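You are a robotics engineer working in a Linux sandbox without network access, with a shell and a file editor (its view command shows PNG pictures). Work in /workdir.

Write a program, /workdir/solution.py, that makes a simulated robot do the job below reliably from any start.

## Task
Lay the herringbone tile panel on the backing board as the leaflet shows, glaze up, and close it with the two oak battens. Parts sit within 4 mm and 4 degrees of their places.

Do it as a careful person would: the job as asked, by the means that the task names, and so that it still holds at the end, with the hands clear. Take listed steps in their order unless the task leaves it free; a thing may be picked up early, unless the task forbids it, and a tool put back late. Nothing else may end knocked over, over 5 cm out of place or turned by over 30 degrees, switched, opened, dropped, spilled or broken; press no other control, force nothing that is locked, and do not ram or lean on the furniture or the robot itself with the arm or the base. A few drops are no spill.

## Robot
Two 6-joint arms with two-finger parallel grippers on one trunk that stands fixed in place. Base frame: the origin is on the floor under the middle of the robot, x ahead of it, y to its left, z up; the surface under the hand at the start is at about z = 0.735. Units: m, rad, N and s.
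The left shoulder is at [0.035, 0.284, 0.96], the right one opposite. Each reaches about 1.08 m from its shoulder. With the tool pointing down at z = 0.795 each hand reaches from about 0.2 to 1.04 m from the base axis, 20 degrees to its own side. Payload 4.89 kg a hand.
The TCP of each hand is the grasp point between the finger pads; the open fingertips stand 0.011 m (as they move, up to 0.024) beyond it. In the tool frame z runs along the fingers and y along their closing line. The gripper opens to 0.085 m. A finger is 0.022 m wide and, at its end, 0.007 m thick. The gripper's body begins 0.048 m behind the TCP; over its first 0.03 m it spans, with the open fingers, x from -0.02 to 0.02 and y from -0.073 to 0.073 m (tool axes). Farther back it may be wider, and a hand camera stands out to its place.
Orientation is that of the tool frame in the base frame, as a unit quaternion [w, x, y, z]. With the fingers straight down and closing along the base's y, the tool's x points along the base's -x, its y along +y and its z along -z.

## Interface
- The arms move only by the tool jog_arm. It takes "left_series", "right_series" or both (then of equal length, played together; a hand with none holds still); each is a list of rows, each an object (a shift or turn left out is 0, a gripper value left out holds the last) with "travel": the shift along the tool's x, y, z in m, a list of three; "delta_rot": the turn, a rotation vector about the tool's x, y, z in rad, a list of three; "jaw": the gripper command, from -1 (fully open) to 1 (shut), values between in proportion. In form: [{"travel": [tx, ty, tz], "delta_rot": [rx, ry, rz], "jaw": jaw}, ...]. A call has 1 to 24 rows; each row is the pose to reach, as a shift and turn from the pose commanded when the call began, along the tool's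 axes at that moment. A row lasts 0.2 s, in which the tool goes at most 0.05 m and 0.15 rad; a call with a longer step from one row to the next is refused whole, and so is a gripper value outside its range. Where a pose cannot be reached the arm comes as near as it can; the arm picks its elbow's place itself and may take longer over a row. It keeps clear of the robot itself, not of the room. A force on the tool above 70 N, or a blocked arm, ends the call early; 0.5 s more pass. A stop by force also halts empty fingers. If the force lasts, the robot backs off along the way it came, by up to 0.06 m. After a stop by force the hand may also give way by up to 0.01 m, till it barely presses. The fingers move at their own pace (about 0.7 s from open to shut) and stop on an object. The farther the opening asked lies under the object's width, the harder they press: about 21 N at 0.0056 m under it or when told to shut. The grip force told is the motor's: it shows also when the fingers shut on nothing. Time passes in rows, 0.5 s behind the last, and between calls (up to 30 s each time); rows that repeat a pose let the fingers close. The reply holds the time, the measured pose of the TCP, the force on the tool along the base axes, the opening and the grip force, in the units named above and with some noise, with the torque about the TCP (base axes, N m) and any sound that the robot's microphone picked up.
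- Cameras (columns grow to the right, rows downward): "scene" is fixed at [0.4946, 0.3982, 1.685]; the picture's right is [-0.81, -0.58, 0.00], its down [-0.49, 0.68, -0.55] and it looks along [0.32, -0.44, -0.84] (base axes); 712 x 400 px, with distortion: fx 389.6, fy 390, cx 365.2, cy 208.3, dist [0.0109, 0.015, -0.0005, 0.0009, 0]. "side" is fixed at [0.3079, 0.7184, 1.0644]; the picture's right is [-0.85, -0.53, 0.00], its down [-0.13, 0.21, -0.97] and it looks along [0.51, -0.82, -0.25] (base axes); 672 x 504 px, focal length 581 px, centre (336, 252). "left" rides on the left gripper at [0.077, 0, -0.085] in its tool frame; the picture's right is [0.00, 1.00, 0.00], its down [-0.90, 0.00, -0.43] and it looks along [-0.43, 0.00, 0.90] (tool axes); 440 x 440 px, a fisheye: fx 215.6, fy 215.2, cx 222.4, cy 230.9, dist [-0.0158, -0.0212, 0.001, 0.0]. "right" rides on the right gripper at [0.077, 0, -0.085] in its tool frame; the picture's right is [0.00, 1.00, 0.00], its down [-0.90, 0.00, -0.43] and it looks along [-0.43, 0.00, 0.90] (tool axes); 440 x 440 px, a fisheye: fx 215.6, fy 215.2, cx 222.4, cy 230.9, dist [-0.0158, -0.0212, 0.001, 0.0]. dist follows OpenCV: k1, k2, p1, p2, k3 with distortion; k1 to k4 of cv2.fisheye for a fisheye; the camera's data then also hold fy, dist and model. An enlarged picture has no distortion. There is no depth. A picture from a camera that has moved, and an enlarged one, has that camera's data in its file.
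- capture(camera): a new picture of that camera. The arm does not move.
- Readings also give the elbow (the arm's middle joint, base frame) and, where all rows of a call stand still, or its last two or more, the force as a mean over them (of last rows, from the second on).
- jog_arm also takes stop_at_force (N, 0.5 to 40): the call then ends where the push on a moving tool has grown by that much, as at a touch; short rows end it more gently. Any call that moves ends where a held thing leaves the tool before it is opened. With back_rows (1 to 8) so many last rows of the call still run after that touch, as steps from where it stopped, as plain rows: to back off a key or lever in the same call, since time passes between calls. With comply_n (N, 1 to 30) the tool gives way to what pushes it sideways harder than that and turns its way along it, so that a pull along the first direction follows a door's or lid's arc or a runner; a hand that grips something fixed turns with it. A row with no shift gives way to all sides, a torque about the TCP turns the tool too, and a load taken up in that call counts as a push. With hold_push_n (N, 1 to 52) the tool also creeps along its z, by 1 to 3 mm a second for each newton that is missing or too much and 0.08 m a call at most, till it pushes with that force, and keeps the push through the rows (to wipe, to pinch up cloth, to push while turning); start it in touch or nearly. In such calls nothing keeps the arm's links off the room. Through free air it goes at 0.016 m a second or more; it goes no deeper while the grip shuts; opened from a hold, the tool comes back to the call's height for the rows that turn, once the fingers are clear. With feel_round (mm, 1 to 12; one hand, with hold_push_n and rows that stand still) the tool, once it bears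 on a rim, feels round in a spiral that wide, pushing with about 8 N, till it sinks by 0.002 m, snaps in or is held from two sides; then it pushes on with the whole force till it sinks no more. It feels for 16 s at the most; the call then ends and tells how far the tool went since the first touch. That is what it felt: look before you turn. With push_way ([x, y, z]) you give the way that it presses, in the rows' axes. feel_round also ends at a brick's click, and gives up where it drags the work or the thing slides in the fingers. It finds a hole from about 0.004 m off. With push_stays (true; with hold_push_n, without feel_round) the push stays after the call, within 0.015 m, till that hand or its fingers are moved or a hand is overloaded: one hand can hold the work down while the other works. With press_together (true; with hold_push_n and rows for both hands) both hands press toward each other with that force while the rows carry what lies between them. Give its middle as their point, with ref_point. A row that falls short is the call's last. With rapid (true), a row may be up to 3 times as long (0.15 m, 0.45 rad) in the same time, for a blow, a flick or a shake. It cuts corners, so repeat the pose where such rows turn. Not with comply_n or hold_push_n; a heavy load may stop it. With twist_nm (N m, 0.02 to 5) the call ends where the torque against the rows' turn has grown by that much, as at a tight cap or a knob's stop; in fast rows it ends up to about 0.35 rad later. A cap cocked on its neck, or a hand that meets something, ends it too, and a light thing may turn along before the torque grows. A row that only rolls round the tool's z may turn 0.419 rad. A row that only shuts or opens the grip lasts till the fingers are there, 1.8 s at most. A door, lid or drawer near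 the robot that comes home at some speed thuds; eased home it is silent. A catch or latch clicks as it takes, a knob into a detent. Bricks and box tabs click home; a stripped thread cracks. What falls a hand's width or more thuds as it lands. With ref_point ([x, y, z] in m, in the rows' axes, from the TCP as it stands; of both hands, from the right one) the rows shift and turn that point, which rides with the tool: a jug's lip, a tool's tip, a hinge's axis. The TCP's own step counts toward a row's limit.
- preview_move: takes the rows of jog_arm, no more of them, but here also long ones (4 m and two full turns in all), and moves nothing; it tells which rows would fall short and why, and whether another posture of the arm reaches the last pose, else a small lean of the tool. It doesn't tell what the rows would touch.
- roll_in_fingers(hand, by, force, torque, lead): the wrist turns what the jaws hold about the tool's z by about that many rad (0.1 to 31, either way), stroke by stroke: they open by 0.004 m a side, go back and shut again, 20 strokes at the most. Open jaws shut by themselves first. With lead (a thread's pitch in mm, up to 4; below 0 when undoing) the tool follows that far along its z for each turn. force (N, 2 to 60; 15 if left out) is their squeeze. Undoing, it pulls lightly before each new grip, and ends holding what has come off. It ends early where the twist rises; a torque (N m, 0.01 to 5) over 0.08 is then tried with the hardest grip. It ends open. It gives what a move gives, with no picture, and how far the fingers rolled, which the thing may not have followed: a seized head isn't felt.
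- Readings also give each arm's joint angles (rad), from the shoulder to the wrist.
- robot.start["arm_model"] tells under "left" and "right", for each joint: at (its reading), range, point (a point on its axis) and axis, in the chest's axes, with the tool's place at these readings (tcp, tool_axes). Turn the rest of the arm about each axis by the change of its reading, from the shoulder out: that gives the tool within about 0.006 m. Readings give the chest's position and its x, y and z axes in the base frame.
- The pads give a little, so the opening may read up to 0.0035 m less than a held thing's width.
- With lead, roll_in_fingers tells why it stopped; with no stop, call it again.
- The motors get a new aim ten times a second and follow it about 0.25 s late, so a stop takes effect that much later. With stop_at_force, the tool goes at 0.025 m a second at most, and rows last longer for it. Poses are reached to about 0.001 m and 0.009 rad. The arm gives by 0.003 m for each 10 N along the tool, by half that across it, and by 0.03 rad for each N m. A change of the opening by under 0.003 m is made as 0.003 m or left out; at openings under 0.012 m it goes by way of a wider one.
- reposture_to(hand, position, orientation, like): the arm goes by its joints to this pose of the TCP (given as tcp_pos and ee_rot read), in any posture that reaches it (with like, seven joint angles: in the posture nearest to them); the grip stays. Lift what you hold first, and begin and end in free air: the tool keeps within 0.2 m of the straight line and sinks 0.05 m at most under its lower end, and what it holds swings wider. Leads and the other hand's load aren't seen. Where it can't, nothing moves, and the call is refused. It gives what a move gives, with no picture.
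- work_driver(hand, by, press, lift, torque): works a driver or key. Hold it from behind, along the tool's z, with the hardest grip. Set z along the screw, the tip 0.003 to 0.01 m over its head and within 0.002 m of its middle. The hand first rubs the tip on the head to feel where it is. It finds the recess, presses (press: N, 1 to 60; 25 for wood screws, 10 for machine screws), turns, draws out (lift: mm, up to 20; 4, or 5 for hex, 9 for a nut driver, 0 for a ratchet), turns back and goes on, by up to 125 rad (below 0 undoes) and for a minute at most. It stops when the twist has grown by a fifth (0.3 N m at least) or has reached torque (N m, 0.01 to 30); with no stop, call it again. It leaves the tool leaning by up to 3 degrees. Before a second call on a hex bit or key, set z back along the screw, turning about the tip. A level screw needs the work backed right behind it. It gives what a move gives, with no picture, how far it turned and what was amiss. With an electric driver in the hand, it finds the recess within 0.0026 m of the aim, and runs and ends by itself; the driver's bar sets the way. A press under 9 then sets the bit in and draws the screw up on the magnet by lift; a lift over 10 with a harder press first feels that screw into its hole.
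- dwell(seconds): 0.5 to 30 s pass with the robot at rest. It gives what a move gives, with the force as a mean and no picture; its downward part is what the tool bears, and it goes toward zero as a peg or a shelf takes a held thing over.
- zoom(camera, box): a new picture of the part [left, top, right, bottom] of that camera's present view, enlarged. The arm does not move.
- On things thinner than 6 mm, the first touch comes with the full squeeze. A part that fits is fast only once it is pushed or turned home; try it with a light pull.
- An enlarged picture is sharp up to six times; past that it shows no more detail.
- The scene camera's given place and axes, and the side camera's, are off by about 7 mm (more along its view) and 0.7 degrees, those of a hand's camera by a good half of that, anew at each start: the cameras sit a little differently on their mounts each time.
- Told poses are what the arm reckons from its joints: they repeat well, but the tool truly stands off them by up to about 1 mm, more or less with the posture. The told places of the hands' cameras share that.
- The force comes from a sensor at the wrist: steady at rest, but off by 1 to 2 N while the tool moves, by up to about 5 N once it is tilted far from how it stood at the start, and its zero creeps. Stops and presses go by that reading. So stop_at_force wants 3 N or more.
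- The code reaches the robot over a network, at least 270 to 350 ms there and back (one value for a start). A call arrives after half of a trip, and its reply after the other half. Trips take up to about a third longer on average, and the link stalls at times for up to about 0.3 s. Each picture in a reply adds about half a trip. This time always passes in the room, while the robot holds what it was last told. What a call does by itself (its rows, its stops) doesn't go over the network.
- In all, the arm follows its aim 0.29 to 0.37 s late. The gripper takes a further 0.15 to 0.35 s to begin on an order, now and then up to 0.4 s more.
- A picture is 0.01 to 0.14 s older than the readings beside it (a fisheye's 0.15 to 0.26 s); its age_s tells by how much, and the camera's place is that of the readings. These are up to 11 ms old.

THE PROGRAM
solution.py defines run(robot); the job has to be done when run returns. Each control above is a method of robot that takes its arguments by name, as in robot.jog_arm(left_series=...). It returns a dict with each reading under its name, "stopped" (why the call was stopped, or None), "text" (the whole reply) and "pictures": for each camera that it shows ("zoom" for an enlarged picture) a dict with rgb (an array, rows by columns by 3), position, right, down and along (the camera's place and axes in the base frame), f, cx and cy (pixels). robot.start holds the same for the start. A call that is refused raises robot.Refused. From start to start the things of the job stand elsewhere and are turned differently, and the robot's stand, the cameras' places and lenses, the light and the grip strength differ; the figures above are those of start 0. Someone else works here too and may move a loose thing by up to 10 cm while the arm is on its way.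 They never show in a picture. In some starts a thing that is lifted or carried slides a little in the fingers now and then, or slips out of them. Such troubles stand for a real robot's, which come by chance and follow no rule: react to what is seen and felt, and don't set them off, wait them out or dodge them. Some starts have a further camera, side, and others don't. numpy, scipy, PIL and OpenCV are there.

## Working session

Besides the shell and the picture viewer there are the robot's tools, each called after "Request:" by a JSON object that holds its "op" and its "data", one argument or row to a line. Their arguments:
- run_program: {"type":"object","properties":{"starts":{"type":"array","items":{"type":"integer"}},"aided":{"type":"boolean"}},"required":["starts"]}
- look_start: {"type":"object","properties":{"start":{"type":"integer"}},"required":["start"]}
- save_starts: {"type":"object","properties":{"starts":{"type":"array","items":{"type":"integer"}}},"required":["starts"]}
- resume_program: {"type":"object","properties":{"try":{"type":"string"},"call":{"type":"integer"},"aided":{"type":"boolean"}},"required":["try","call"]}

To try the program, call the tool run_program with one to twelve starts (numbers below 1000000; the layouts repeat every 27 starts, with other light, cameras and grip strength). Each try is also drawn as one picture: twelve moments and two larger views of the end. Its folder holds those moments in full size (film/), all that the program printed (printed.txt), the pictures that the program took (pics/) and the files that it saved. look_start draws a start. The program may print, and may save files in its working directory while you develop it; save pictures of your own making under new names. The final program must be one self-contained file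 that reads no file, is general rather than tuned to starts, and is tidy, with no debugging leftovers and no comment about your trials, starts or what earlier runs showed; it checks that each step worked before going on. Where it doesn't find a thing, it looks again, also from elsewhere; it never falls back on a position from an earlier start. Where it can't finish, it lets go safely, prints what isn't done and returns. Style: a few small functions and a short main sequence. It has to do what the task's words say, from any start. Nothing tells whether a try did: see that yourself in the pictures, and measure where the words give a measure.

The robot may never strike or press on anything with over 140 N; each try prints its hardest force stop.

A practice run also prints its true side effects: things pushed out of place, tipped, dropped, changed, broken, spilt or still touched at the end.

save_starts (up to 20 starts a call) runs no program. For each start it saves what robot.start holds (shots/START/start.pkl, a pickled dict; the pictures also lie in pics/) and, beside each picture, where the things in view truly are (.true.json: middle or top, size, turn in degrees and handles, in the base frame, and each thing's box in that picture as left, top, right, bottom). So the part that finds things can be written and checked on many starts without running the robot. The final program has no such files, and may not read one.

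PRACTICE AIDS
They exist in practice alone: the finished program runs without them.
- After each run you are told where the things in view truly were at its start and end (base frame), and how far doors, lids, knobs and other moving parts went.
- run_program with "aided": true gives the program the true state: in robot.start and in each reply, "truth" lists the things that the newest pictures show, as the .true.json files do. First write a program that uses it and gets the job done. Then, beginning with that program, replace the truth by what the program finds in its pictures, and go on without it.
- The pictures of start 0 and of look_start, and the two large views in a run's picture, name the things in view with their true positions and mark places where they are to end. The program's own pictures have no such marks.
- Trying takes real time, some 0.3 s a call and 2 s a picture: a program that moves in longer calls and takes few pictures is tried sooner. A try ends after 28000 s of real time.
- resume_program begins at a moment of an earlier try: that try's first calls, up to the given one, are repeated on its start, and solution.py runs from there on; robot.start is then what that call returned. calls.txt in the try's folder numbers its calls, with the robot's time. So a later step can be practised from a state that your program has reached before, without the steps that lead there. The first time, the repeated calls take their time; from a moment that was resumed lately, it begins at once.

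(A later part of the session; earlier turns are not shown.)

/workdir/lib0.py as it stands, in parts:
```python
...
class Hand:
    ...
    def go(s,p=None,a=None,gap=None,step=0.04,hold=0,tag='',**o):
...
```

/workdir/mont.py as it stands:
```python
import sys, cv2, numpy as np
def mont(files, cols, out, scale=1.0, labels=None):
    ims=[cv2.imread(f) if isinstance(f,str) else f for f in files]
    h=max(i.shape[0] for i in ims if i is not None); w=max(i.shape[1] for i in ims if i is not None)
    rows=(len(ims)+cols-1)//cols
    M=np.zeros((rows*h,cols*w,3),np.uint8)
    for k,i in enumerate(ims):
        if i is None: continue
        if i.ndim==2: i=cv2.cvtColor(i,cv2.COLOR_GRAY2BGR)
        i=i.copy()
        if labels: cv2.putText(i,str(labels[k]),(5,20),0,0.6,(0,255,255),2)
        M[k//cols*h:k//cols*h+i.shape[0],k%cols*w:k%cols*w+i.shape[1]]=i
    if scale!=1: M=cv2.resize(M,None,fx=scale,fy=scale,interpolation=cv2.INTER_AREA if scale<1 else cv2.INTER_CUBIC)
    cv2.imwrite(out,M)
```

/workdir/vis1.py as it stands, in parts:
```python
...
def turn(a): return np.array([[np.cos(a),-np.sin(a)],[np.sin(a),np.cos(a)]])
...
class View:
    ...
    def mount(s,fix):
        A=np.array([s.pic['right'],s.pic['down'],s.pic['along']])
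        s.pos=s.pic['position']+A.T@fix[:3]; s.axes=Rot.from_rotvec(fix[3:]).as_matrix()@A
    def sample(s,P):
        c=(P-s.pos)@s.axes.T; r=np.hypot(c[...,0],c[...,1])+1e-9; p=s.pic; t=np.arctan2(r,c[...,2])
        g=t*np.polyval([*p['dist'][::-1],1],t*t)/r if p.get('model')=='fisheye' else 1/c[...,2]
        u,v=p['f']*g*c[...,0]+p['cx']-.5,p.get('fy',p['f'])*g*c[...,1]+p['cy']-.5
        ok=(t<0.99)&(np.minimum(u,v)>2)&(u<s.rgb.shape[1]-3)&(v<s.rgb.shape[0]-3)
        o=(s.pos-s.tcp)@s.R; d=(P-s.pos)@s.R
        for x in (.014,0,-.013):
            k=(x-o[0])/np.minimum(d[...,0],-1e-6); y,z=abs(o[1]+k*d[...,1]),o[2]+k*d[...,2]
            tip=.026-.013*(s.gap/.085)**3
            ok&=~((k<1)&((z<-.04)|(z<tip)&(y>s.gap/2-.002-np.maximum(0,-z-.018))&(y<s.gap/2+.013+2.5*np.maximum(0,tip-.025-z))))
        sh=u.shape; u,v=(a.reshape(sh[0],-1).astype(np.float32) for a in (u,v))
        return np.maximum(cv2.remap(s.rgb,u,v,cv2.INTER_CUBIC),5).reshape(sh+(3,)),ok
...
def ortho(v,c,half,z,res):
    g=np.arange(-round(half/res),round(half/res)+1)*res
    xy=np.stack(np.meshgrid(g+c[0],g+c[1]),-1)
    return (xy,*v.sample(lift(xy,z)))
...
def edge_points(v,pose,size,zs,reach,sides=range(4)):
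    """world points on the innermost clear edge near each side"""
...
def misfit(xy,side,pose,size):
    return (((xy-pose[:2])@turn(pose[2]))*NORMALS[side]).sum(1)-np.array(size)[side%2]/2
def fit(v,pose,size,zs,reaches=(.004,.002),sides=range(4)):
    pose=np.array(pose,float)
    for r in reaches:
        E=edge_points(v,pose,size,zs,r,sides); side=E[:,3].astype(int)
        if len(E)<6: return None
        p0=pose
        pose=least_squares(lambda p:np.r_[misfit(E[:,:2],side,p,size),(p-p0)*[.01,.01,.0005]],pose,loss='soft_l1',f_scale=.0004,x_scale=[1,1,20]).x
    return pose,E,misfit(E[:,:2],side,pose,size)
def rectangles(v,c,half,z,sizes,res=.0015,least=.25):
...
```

View /workdir/v/a.png

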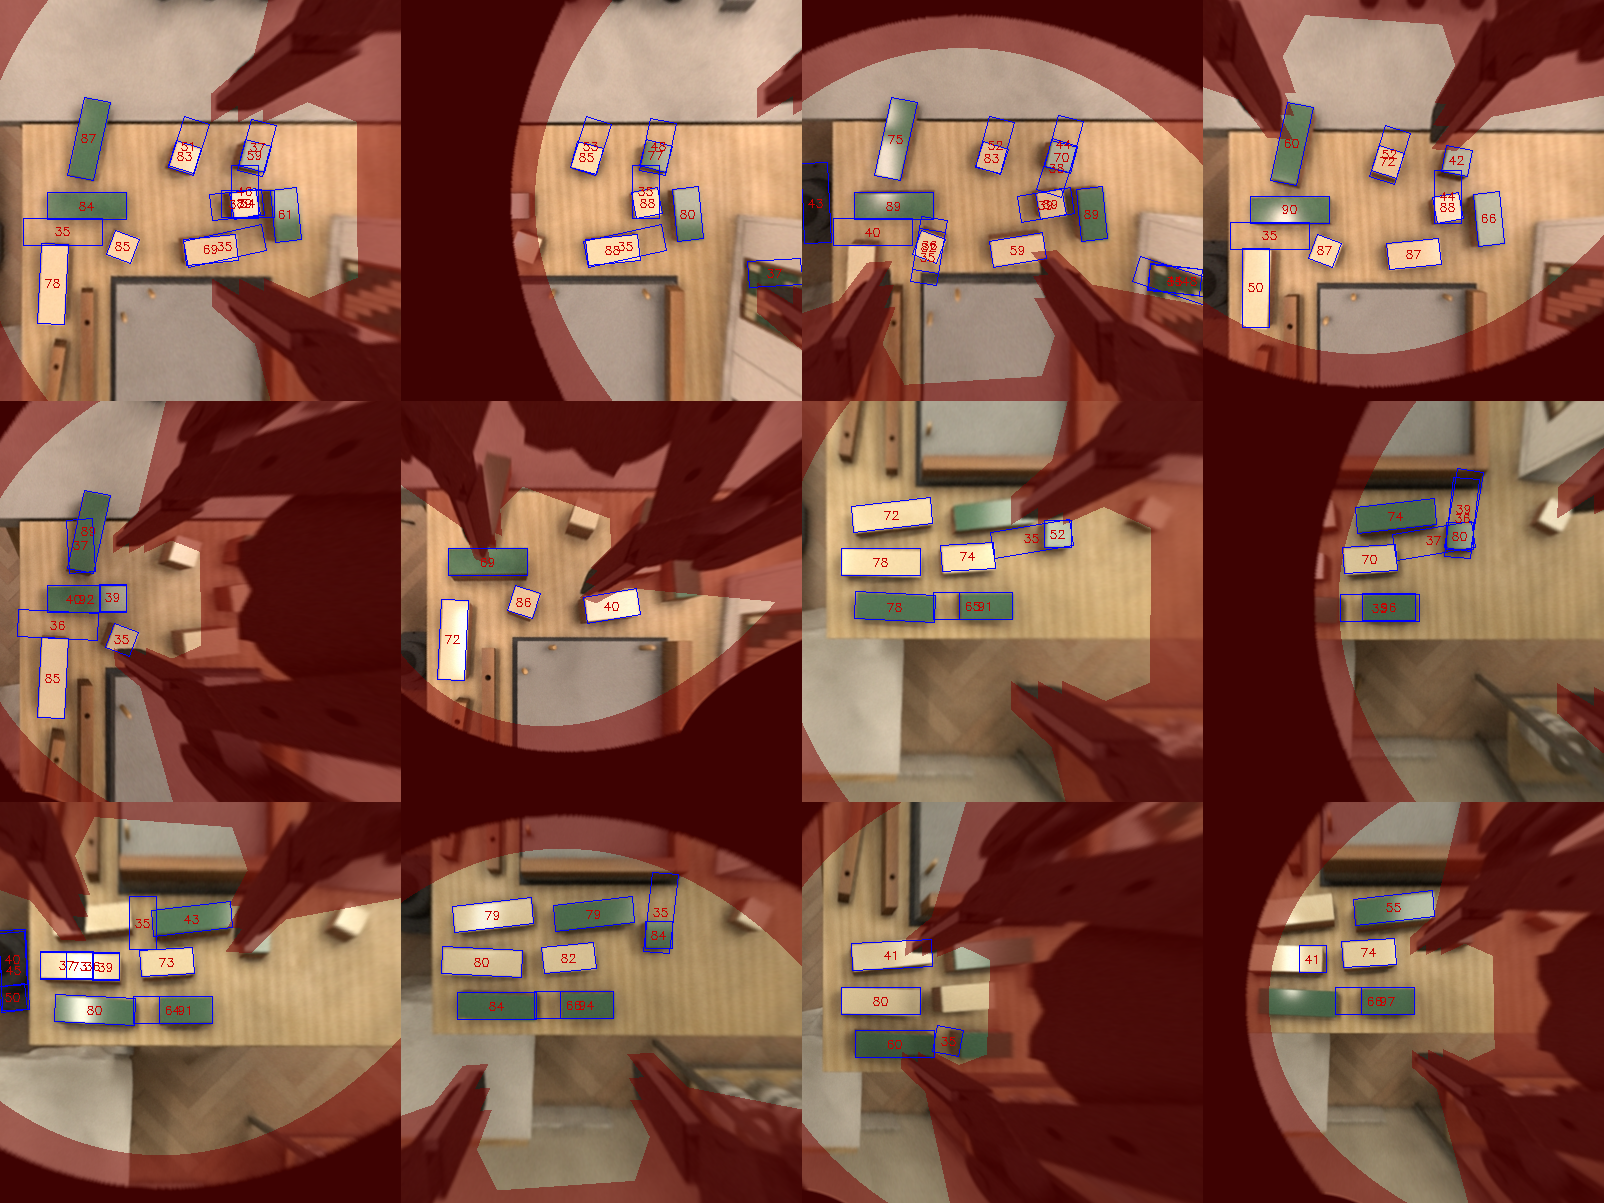

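```bash
cd /workdir; sed -i 's/(z<-.04)/(z<-.046)/; s/np.maximum(0,-z-.018)/np.maximum(0,-z-.024)/; s/(t<0.99)/(t<1.02)/' vis1.py
cat > t2.py <<'EOF'
from vis1 import *
import pickle,time,sys
np.set_printoptions(precision=2,suppress=True,linewidth=200)
W=.0394; ZT=.7525
def bz(v,pose):
    c=(v.pos[:2]-pose[:2])@turn(pose[2])
    return [FLOOR+THICK*(c[0]>.11),FLOOR+THICK*(c[1]>.15),FLOOR,FLOOR]
def calib(views,things,free=False):
    fix=np.zeros(6); poses=np.array([t[0] for t in things]); ex=np.zeros(4)
    for it,reach in enumerate(((.010,.004),(.004,.002),(.002,))):
        obs=[]
        for v in views:
            v.mount(fix)
            for k,(p,size) in enumerate(things):
                if np.hypot(*(v.pos[:2]-poses[k,:2]))>1.0*(v.pos[2]-.75): continue
                r=fit(v,poses[k],size,bz(v,poses[k]) if size[0]>.2 else [ZT]*4,reach)
                if r is None or np.median(abs(r[2]))>.0006: continue
                E=r[1][abs(r[2])<.001]; obs.append((v,k,(E[:,:3]-v.pos)@v.axes.T,E[:,2],E[:,3].astype(int)))
        def res(x):
            out=[]
            for v in views: v.mount(x[:6])
            for v,k,c,z,side in obs:
                d=c@v.axes; xy=v.pos[:2]+d[:,:2]*((z-v.pos[2])/d[:,2])[:,None]
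                sz=np.array(things[k][1])+(x[6:8] if things[k][1][0]>.2 else x[8:10])
                out.append(misfit(xy,side,x[10+3*k:13+3*k],sz))
            return np.concatenate(out+[x[:6]*[.05,.05,.05,.03,.03,.03],x[6:10]*(.01 if free else 100)])
        s=least_squares(res,np.r_[fix,ex,poses.ravel()],loss='soft_l1',f_scale=.0005,x_scale='jac'); fix,ex,poses=s.x[:6],s.x[6:10],s.x[10:].reshape(-1,3)
    for v in views: v.mount(fix)
    return fix,ex,poses,np.std(s.fun)
for run in sys.argv[1:]:
    D=pickle.load(open(run+'/data.pkl','rb'))
    for side in('right','left'):
        O=[o for o in D['out'] if o['side']==side]; V=[View(o['pic'],o['p'],o['R'],o['gap']) for o in O]
        B=rectangles(V[0],np.array([.82,O[0]['p'][1]]),.33,FLOOR,[(.22,.30)],res=.003,least=.2)
        b=B[0][1].copy(); b[2]=(b[2]+np.pi/2)%np.pi-np.pi/2
        T=[t for t in D['truth'] if (t['centre'][1]>b[1])==(side=='left')]
        tiles=[(np.r_[t['centre'][:2],np.radians(t['yaw'])],(round((t['size'][0]-.039)/.04)*.04+W,W)) for t in T]
        print(run,side,[round(x[0],2) for x in B[:3]])
        for name,vs,th,free in (('board',V[:3],[(b,(.22,.30))],False),('tiles',V[3:7],tiles,False),('all',V,[(b,(.22,.30))]+tiles,True)):
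            fix,ex,poses,sd=calib(vs,th,free)
            for v in V: v.mount(fix)
            err=[]
            for v in V[7:]:
                for p,size in tiles:
                    if np.hypot(*(p[:2]-v.tcp[:2]))<.01: r=fit(v,p,size,[ZT]*4); err.append((r[0]-p)*[1000,1000,57])
            print('  ',name,'fix',fix*1000,'ex',ex*1000,'sd %.2f'%(sd*1000),'board',poses[0]*[1000,1000,57.3] if name!='tiles' else '',*err)
EOF
time python3 t2.py runs/008_start*
```

```text
runs/008_start0 right [0.76, 0.34, 0.33]
   board fix [-0.88  1.28  1.04  3.37  5.16  9.31] ex [ 0.  0. -0.  0.] sd 0.21 board [ 839.7  -103.2     0.33] [0.92 2.06 0.23] [ 0.87  1.41 -0.36] [ 0.81  1.56 -0.11]
   tiles fix [-1.78  1.19 -1.27  5.44  6.6   4.35] ex [ 0.  0. -0. -0.] sd 0.33 board  [ 1.1   0.93 -0.02] [ 0.93  0.24 -0.6 ] [ 0.88  0.39 -0.41]
   all fix [-2.34  1.06 -0.92  5.46  4.74  3.64] ex [ 1.26  1.04 -0.23 -0.29] sd 0.34 board [ 841.44 -104.06    0.03] [ 0.97  0.74 -0.02] [ 0.78  0.07 -0.6 ] [ 0.72  0.21 -0.41]
runs/008_start0 left [0.66, 0.41, 0.4]
   board fix [-0.16  5.83 -0.09 -8.13 -8.2   2.59] ex [-0. -0. -0.  0.] sd 0.26 board [ 838.7  -103.52   -0.09] [ 1.55 -0.6  -0.31] [ 1.16 -0.69 -0.09] [ 1.07 -0.43 -0.14]
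   tiles fix [ 0.82  2.99  4.7  -4.69 -5.51  9.73] ex [ 0. -0. -0. -0.] sd 0.39 board  [-0.52 -0.31 -0.01] [-1.   -0.43  0.25] [-1.1  -0.15  0.27]
   all fix [ 0.24  2.39  5.49 -3.14 -6.41  7.43] ex [ 1.36  0.57 -0.39 -0.35] sd 0.37 board [ 840.04 -104.73    0.09] [-0.76 -0.72 -0.1 ] [-1.28 -0.84  0.11] [-1.38 -0.56  0.17]
runs/008_start1 right [0.77, 0.57, 0.53]
   board fix [ 0.86  1.    0.47 -3.91 -0.01 11.55] ex [-0.  0.  0. -0.] sd 0.33 board [834.25  42.26   0.62] [-4.84 -2.2   0.53] [-4.47  1.56  1.32] [-4.17  1.48  0.73]
   tiles fix [ 3.69  2.84 -0.02  0.3   1.06 -2.04] ex [-0. -0.  0.  0.] sd 0.37 board  [-1.93  0.48 -0.17] [-0.97 -0.16  0.57] [-0.67 -0.23 -0.07]
   all fix [ 2.92  2.57  0.76  0.64 -1.01 -2.67] ex [ 1.05  0.   -0.16 -0.13] sd 0.38 board [838.59  44.44   0.  ] [-2.11  0.12 -0.15] [-1.37 -0.11  0.55] [-1.07 -0.18 -0.08]
runs/008_start1 left [0.67, 0.3, 0.27]
   board fix [ 0.27  2.03  0.56  2.27  0.37 -6.3 ] ex [-0.  0.  0. -0.] sd 0.38 board [839.7   44.49  -0.18] [ 1.82 -0.25 -0.58] [ 1.39 -0.15  0.18] [ 1.53 -0.06  0.1 ]
   tiles fix [-1.7   2.82 -1.61 -0.05 -7.53 -3.62] ex [ 0.  0.  0. -0.] sd 0.40 board  [ 2.09 -0.7  -0.26] [ 1.6  -0.62  0.45] [ 1.8  -0.53  0.42]
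   all fix [-0.33  2.18 -0.48  1.13 -2.38 -4.  ] ex [ 0.04  0.35 -0.11 -0.  ] sd 0.46 board [839.76  44.82  -0.02] [ 1.68 -0.33 -0.39] [ 1.24 -0.23  0.35] [ 1.41 -0.14  0.28]
runs/008_start2 right [0.72, 0.34, 0.3]
   board fix [  0.05   2.08  -1.13 -15.09  -0.97   7.43] ex [ 0. -0.  0.  0.] sd 0.25 board [839.94 -54.26   0.49] [3.79 0.53 0.58] [ 1.98 -1.63  0.43] [ 2.25 -1.59  0.2 ]
   tiles fix [ 0.96 -1.59  1.89 -7.15  4.54  0.95] ex [ 0.  0. -0. -0.] sd 0.33 board  [1.65 0.72 0.09] [1.83 0.64 0.13] [ 2.08  0.68 -0.24]
   all fix [ 0.86 -1.58  2.39 -7.78  4.55  1.51] ex [ 0.94  1.31 -0.27 -0.37] sd 0.36 board [841.12 -53.55   0.06] [1.52 0.64 0.13] [1.74 0.75 0.19] [ 1.97  0.79 -0.22]
runs/008_start2 left [0.72, 0.56, 0.49]
   board fix [-4.93  2.84  0.64 -4.68 -2.87 -1.68] ex [-0.  0. -0. -0.] sd 0.22 board [837.59 -54.49  -0.25] [-0.6  -1.34 -0.77] [-0.73 -2.23 -0.43] [-0.82 -1.85 -0.48]
   tiles fix [-2.75  1.91  1.61 -1.79  3.91  6.73] ex [-0.  0.  0. -0.] sd 0.36 board  [-0.99 -0.58 -0.5 ] [-0.67 -1.32 -0.15] [-0.76 -0.95 -0.18]
   all fix [-2.54  1.46  2.75 -1.17  4.99  6.42] ex [ 1.03  0.3  -0.18 -0.22] sd 0.41 board [838.78 -54.94  -0.06] [-1.23 -0.62 -0.55] [-0.97 -1.18 -0.19] [-1.04 -0.8  -0.21]
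runs/008_start3 right [0.76, 0.58, 0.4]
   board fix [ 2.41 -1.51 -0.17 -1.    4.41 -5.25] ex [ 0. -0.  0.  0.] sd 0.36 board [ 840.86 -105.98   -0.24] [ 0.02 -0.7  -0.28] [ 0.39 -1.27  0.02] [ 0.3  -1.17  0.08]
   tiles fix [ 2.03  0.34 -3.06 -3.58 -0.14  1.17] ex [-0.  0.  0. -0.] sd 0.38 board  [ 1.41 -0.21  0.14] [0.54 0.22 0.46] [0.45 0.32 0.49]
   all fix [ 1.58  0.55 -2.8  -4.88 -0.53 -0.88] ex [ 1.22  3.73  0.01 -0.15] sd 0.45 board [ 840.96 -104.03    0.12] [ 1.34 -0.57  0.05] [0.87 0.04 0.33] [0.77 0.14 0.38]
runs/008_start3 left [0.71, 0.29, 0.28]
   board fix [ 0.49  1.15 -0.17  4.46  2.14 -2.34] ex [ 0.  0. -0.  0.] sd 0.40 board [ 839.02 -105.2    -0.17] [-0.74 -0.24 -0.39] [-0.45 -0.06 -0.33] [-0.2  -0.06 -0.4 ]
   tiles fix [ 1.17  1.13 -2.89  7.41 -1.37  6.07] ex [-0.  0.  0. -0.] sd 0.52 board  [-0.33  1.11  0.14] [0.12 1.18 0.14] [0.39 1.21 0.13]
   all fix [-0.01  0.92 -2.06  7.72 -2.23 -0.09] ex [ 0.01  0.13 -0.05 -0.07] sd 0.53 board [ 839.44 -104.18    0.03] [-0.37  0.13 -0.15] [-0.04  0.22 -0.13] [ 0.2   0.21 -0.22]
real	0m27.043s
user	0m41.213s
sys	0m0.171s
```

```bash
cd /workdir
cat > e1.py <<'EOF'
def run(robot):
    L,H=Hand(robot,'left'),Hand(robot,'right')
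    out=[]
    def cap(H,tag,box=None):
        r=robot.capture(camera=H.side) if box is None else robot.zoom(camera=H.side,box=box)
        p=list(r['pictures'].values())[0]; out.append(dict(tag=tag,side=H.side,pic=p,p=H.p,R=H.R,gap=H.gap))
    L.go([0.55,0.45,1.0])
    yb=-0.104
    for a in (-1.5,0.3,1.8,3.0):
        H.go([0.80,yb-0.04,0.87],[a,0,0],hold=1); cap(H,'cal')
    H.go([0.87,yb,0.91],[0,0,-0.17],hold=1); cap(H,'cal'); cap(H,'cal',[60,10,380,300])
    for x,y in ((0.74,yb+0.11),(0.74,yb-0.13),(0.86,yb-0.13),(0.83,yb+0.04),(0.66,yb-0.06)):
        H.go([x+0.085,y,0.85],[0,0,-0.2],hold=1); cap(H,'z',[130,30,310,210])
    H.go([0.8,yb,0.83],[0,0,0],gap=0)
    for n,(x,y,z) in dict(slab=(0.8,yb-.08,.749),peg=(0.74,yb-0.105,.765),peg2=(0.78,yb-0.14,.765),rail=(0.76,yb+0.16,.768),batten=(0.69,yb,.755),tile=(0.661,-0.32,.753),table=(0.65,yb-0.12,.735)).items():
        H.go([x,y,0.83]); H.go([x,y,z+.032]); H.go([x,y,z+.012],step=0.002,stop_at_force=4); print('HEIGHT',n,H.p[2]-.024,H.f); H.go([x,y,0.83])
    pickle.dump(dict(out=out),open('data.pkl','wb'))
EOF
cat lib0.py e1.py | sed 's/^        print(tag.*$//' > solution.py
```

```text
(no output)
```

Request:
{"op": "run_program", "data": {
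  "starts": [0]
}}

```text
start 0: the program ran to its end; ended at 93 s after 51 calls; force stops 1, the hardest at 70 N; side effects: none; picture: runs/009_start0/film.png
truly, at the start (base frame, m): long cream tile middle [0.819, 0.122, 0.744], turned 1.0 degrees; long cream tile middle [0.661, -0.32, 0.744], turned 0.0 degrees; long cream tile middle [0.678, 0.196, 0.744], turned 4.0 degrees; long green tile middle [0.697, -0.387, 0.744], turned -5.0 degrees; long green tile middle [0.683, 0.267, 0.744], turned -3.0 degrees; long green tile middle [0.665, -0.494, 0.744], turned 21.0 degrees; long green tile middle [0.982, 0.219, 0.744], turned -69.0 degrees; short cream tile middle [0.822, -0.303, 0.744], turned 1.0 degrees; short cream tile middle [0.633, 0.108, 0.744], turned -81.0 degrees; short green tile middle [0.825, -0.418, 0.744], turned -10.0 degrees; short green tile middle [0.819, 0.256, 0.744], turned -23.0 degrees; square cream tile middle [1.086, -0.371, 0.744], turned -100.0 degrees; square cream tile middle [0.926, -0.433, 0.744], turned -105.0 degrees; square cream tile middle [0.898, -0.338, 0.744], turned -94.0 degrees; square cream tile middle [0.878, 0.184, 0.744], turned 4.0 degrees; square green tile middle [0.976, -0.343, 0.744], turned 71.0 degrees
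truly, at the end (base frame, m): long cream tile middle [0.819, 0.122, 0.744], turned 1.0 degrees; long cream tile middle [0.661, -0.32, 0.744], turned 0.0 degrees; long cream tile middle [0.678, 0.196, 0.744], turned 4.0 degrees; long green tile middle [0.697, -0.387, 0.744], turned -5.0 degrees; long green tile middle [0.683, 0.267, 0.744], turned -3.0 degrees; long green tile middle [0.665, -0.494, 0.744], turned 21.0 degrees; long green tile middle [0.982, 0.219, 0.744], turned -69.0 degrees; short cream tile middle [0.822, -0.303, 0.744], turned 1.0 degrees; short cream tile middle [0.633, 0.108, 0.744], turned -81.0 degrees; short green tile middle [0.825, -0.418, 0.744], turned -10.0 degrees; short green tile middle [0.819, 0.256, 0.744], turned -23.0 degrees; square cream tile middle [1.086, -0.371, 0.744], turned -100.0 degrees; square cream tile middle [0.926, -0.433, 0.744], turned -105.0 degrees; square cream tile middle [0.898, -0.338, 0.744], turned -94.0 degrees; square cream tile middle [0.878, 0.184, 0.744], turned 4.0 degrees; square green tile middle [0.976, -0.343, 0.744], turned 71.0 degrees
HEIGHT slab 0.7493 [-0.3  0.   1.1]
HEIGHT peg 0.7642 [-0.3  0.1  1. ]
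HEIGHT peg2 0.7641 [-0.1  0.3  1. ]
HEIGHT rail 0.7673 [ 0.1 -0.6  0.7]
HEIGHT batten 0.7429 [-0.4  0.4  0.3]
HEIGHT tile 0.7531 [ 0.1  0.1 -0.3]
HEIGHT table 0.7529 [-0.7  0.8 -0.3]
```

```bash
cd /workdir
cat > t3.py <<'EOF'
import sys; sys.argv=sys.argv[:1]
from t2 import *
import t2
from mont import mont
D=pickle.load(open('runs/009_start0/data.pkl','rb')); V=[View(o['pic'],o['p'],o['R'],o['gap']) for o in D['out']]
t2.bz=lambda v,p:[.767,.767,FLOOR,FLOOR]
fix,ex,poses,sd=calib(V,[(np.array([.85,-.094,0]),(.24,.32))],True); print(fix*1000,ex*1000,poses*1000,sd)
b=poses[0]; ims=[]
for v in V[4:]:
    r=fit(v,b,(.24,.32),t2.bz(0,0),(.003,)); E=r[1]; s=E[:,3].astype(int); m=misfit(E[:,:2],s,b,(.24,.32))
    print('outer',[np.round(np.median(m[s==i])*1000,2) if (s==i).sum()>2 else None for i in range(4)],end=' ')
    c=b+[-.01,-.01,0]; E=edge_points(v,c,(.22,.30),[FLOOR]*4,.003); s=E[:,3].astype(int); m=misfit(E[:,:2],s,c,(.22,.3))
    print('inner',[np.round(np.median(m[s==i])*1000,2) if (s==i).sum()>2 else None for i in range(4)])
for k,(u,w),z in ((6,(45,210),.764),(7,(255,210),.764),(7,(290,170),.764),(8,(290,30),.764),(6,(45,210),.749),(7,(255,210),.749),(8,(290,30),.749),(9,(0,0),.749)):
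    c=b[:2]+turn(b[2])@[.1-w/1000,.14-u/1000]; xy,rgb,ok=ortho(V[k],c,.01,z,.00005); im=np.clip(rgb*1.2,0,255).astype(np.uint8)[...,::-1].copy()
    cv2.circle(im,(200,200),50,(255,0,0)); cv2.circle(im,(200,200),80,(255,0,0)); cv2.drawMarker(im,(200,200),(255,0,0)); ims.append(im)
xy,rgb,ok=ortho(V[10],np.array([.66,-.18]),.08,.753,.0004); ims.append(np.clip(rgb*1.2,0,255).astype(np.uint8)[...,::-1].copy())
g=rgb[...,0]; lab,n=ndimage.label((g<70)&ok)
for i in range(1,n+1):
    if (lab==i).sum()>100: print('hole',xy[lab==i].mean(0)*1000,2*np.sqrt((lab==i).sum()/np.pi)*.4)
mont(ims,5,'v/a.png',0.8)
EOF
python3 t3.py
```

```text
[-1.27  1.29 -1.08  5.42  8.1   5.88] [0.41 0.62 0.   0.  ] [[851.11 -94.18   0.55]] 0.0003411007381901445
outer [np.float64(-0.1), np.float64(0.28), np.float64(0.09), np.float64(0.96)] inner [np.float64(1.38), np.float64(1.04), np.float64(0.07), np.float64(0.74)]
outer [np.float64(-0.63), np.float64(0.53), np.float64(0.08), np.float64(0.63)] inner [np.float64(2.19), np.float64(1.54), np.float64(0.06), np.float64(0.49)]
outer [None, np.float64(0.18), np.float64(0.23), None] inner [None, np.float64(1.22), np.float64(0.23), None]
outer [None, None, np.float64(0.05), np.float64(-0.24)] inner [None, None, np.float64(0.02), np.float64(-0.26)]
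outer [None, None, None, np.float64(0.1)] inner [np.float64(1.57), None, None, np.float64(0.09)]Traceback (most recent call last):
  File "/workdir/t3.py", line 10, in <module>
    r=fit(v,b,(.24,.32),t2.bz(0,0),(.003,)); E=r[1]; s=E[:,3].astype(int); m=misfit(E[:,:2],s,b,(.24,.32))
                                               ~^^^
TypeError: 'NoneType' object is not subscriptable
```

View /workdir/v/a.png

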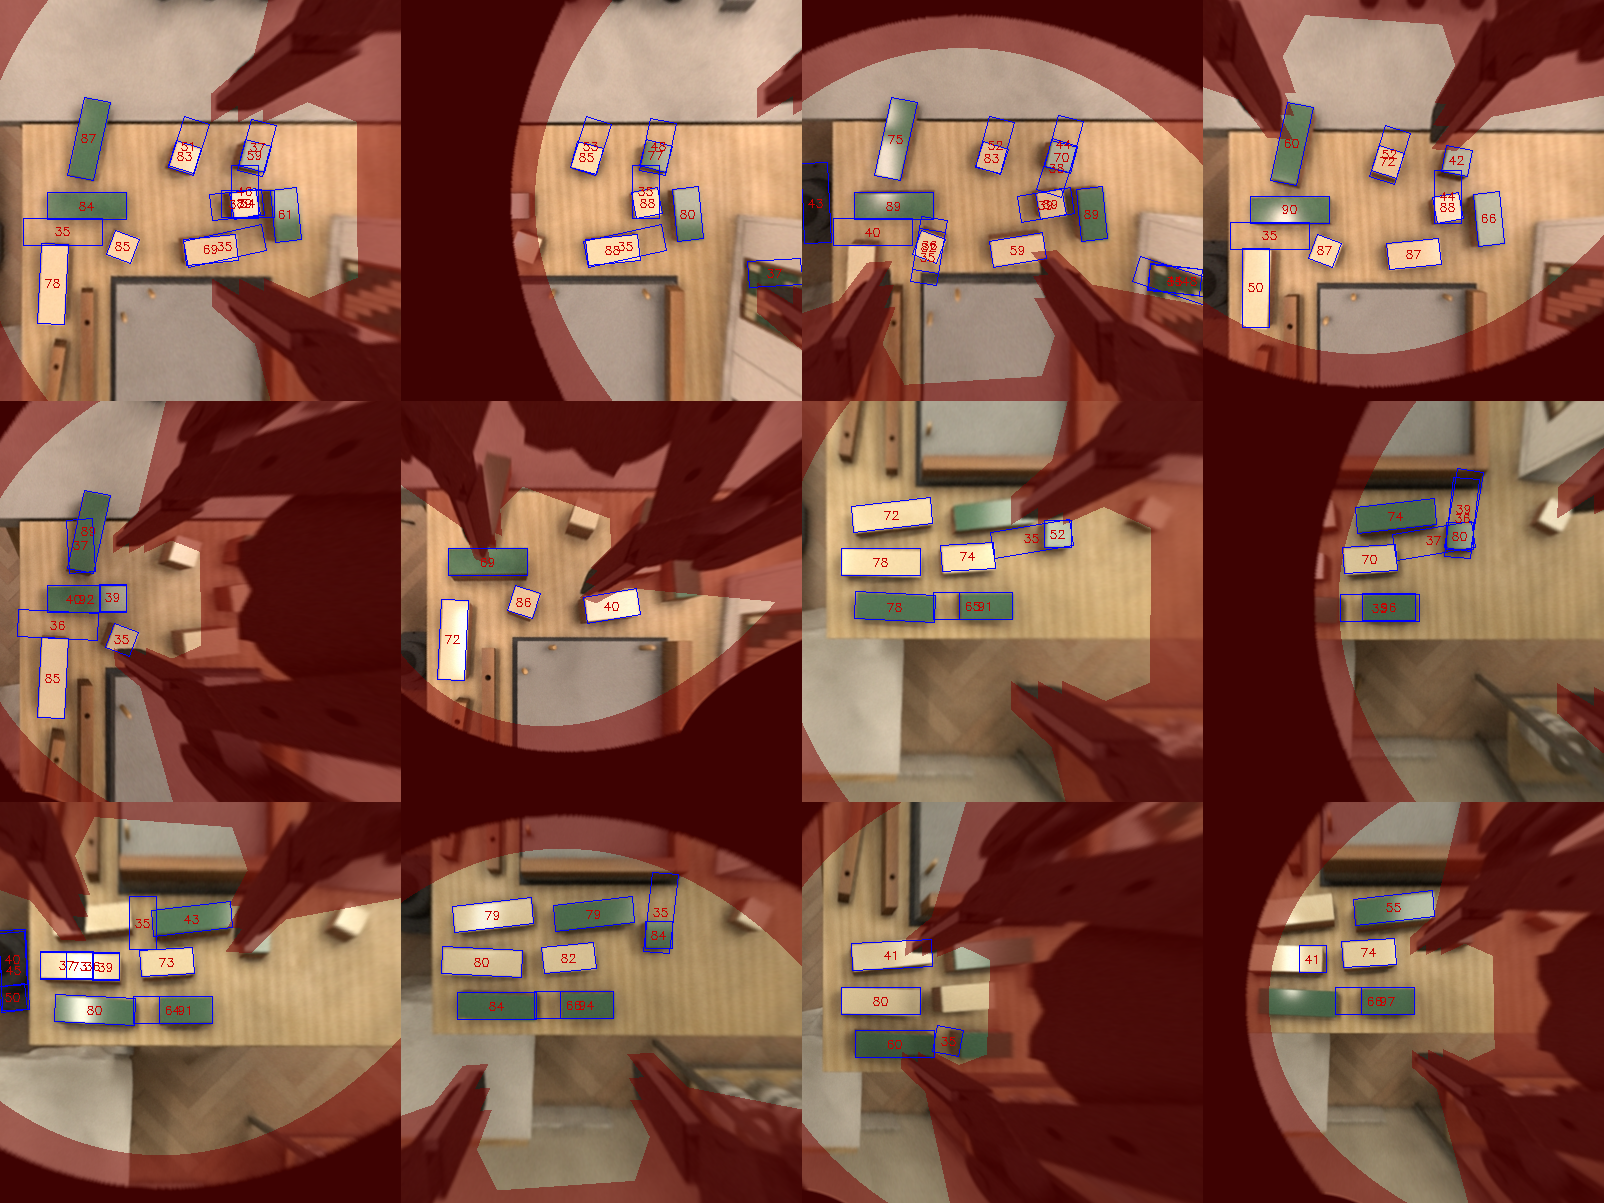

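```bash
cd /workdir; sed -i 's/for v in V\[4:\]:/for v in V[4:9]:/' t3.py; python3 t3.py | tail -3
```

```text
hole [ 631.23 -142.32] 18.543908332443646
hole [ 736.94 -205.68] 6.254112152357376
hole [ 691.72 -170.94] 8.833126247335695
```

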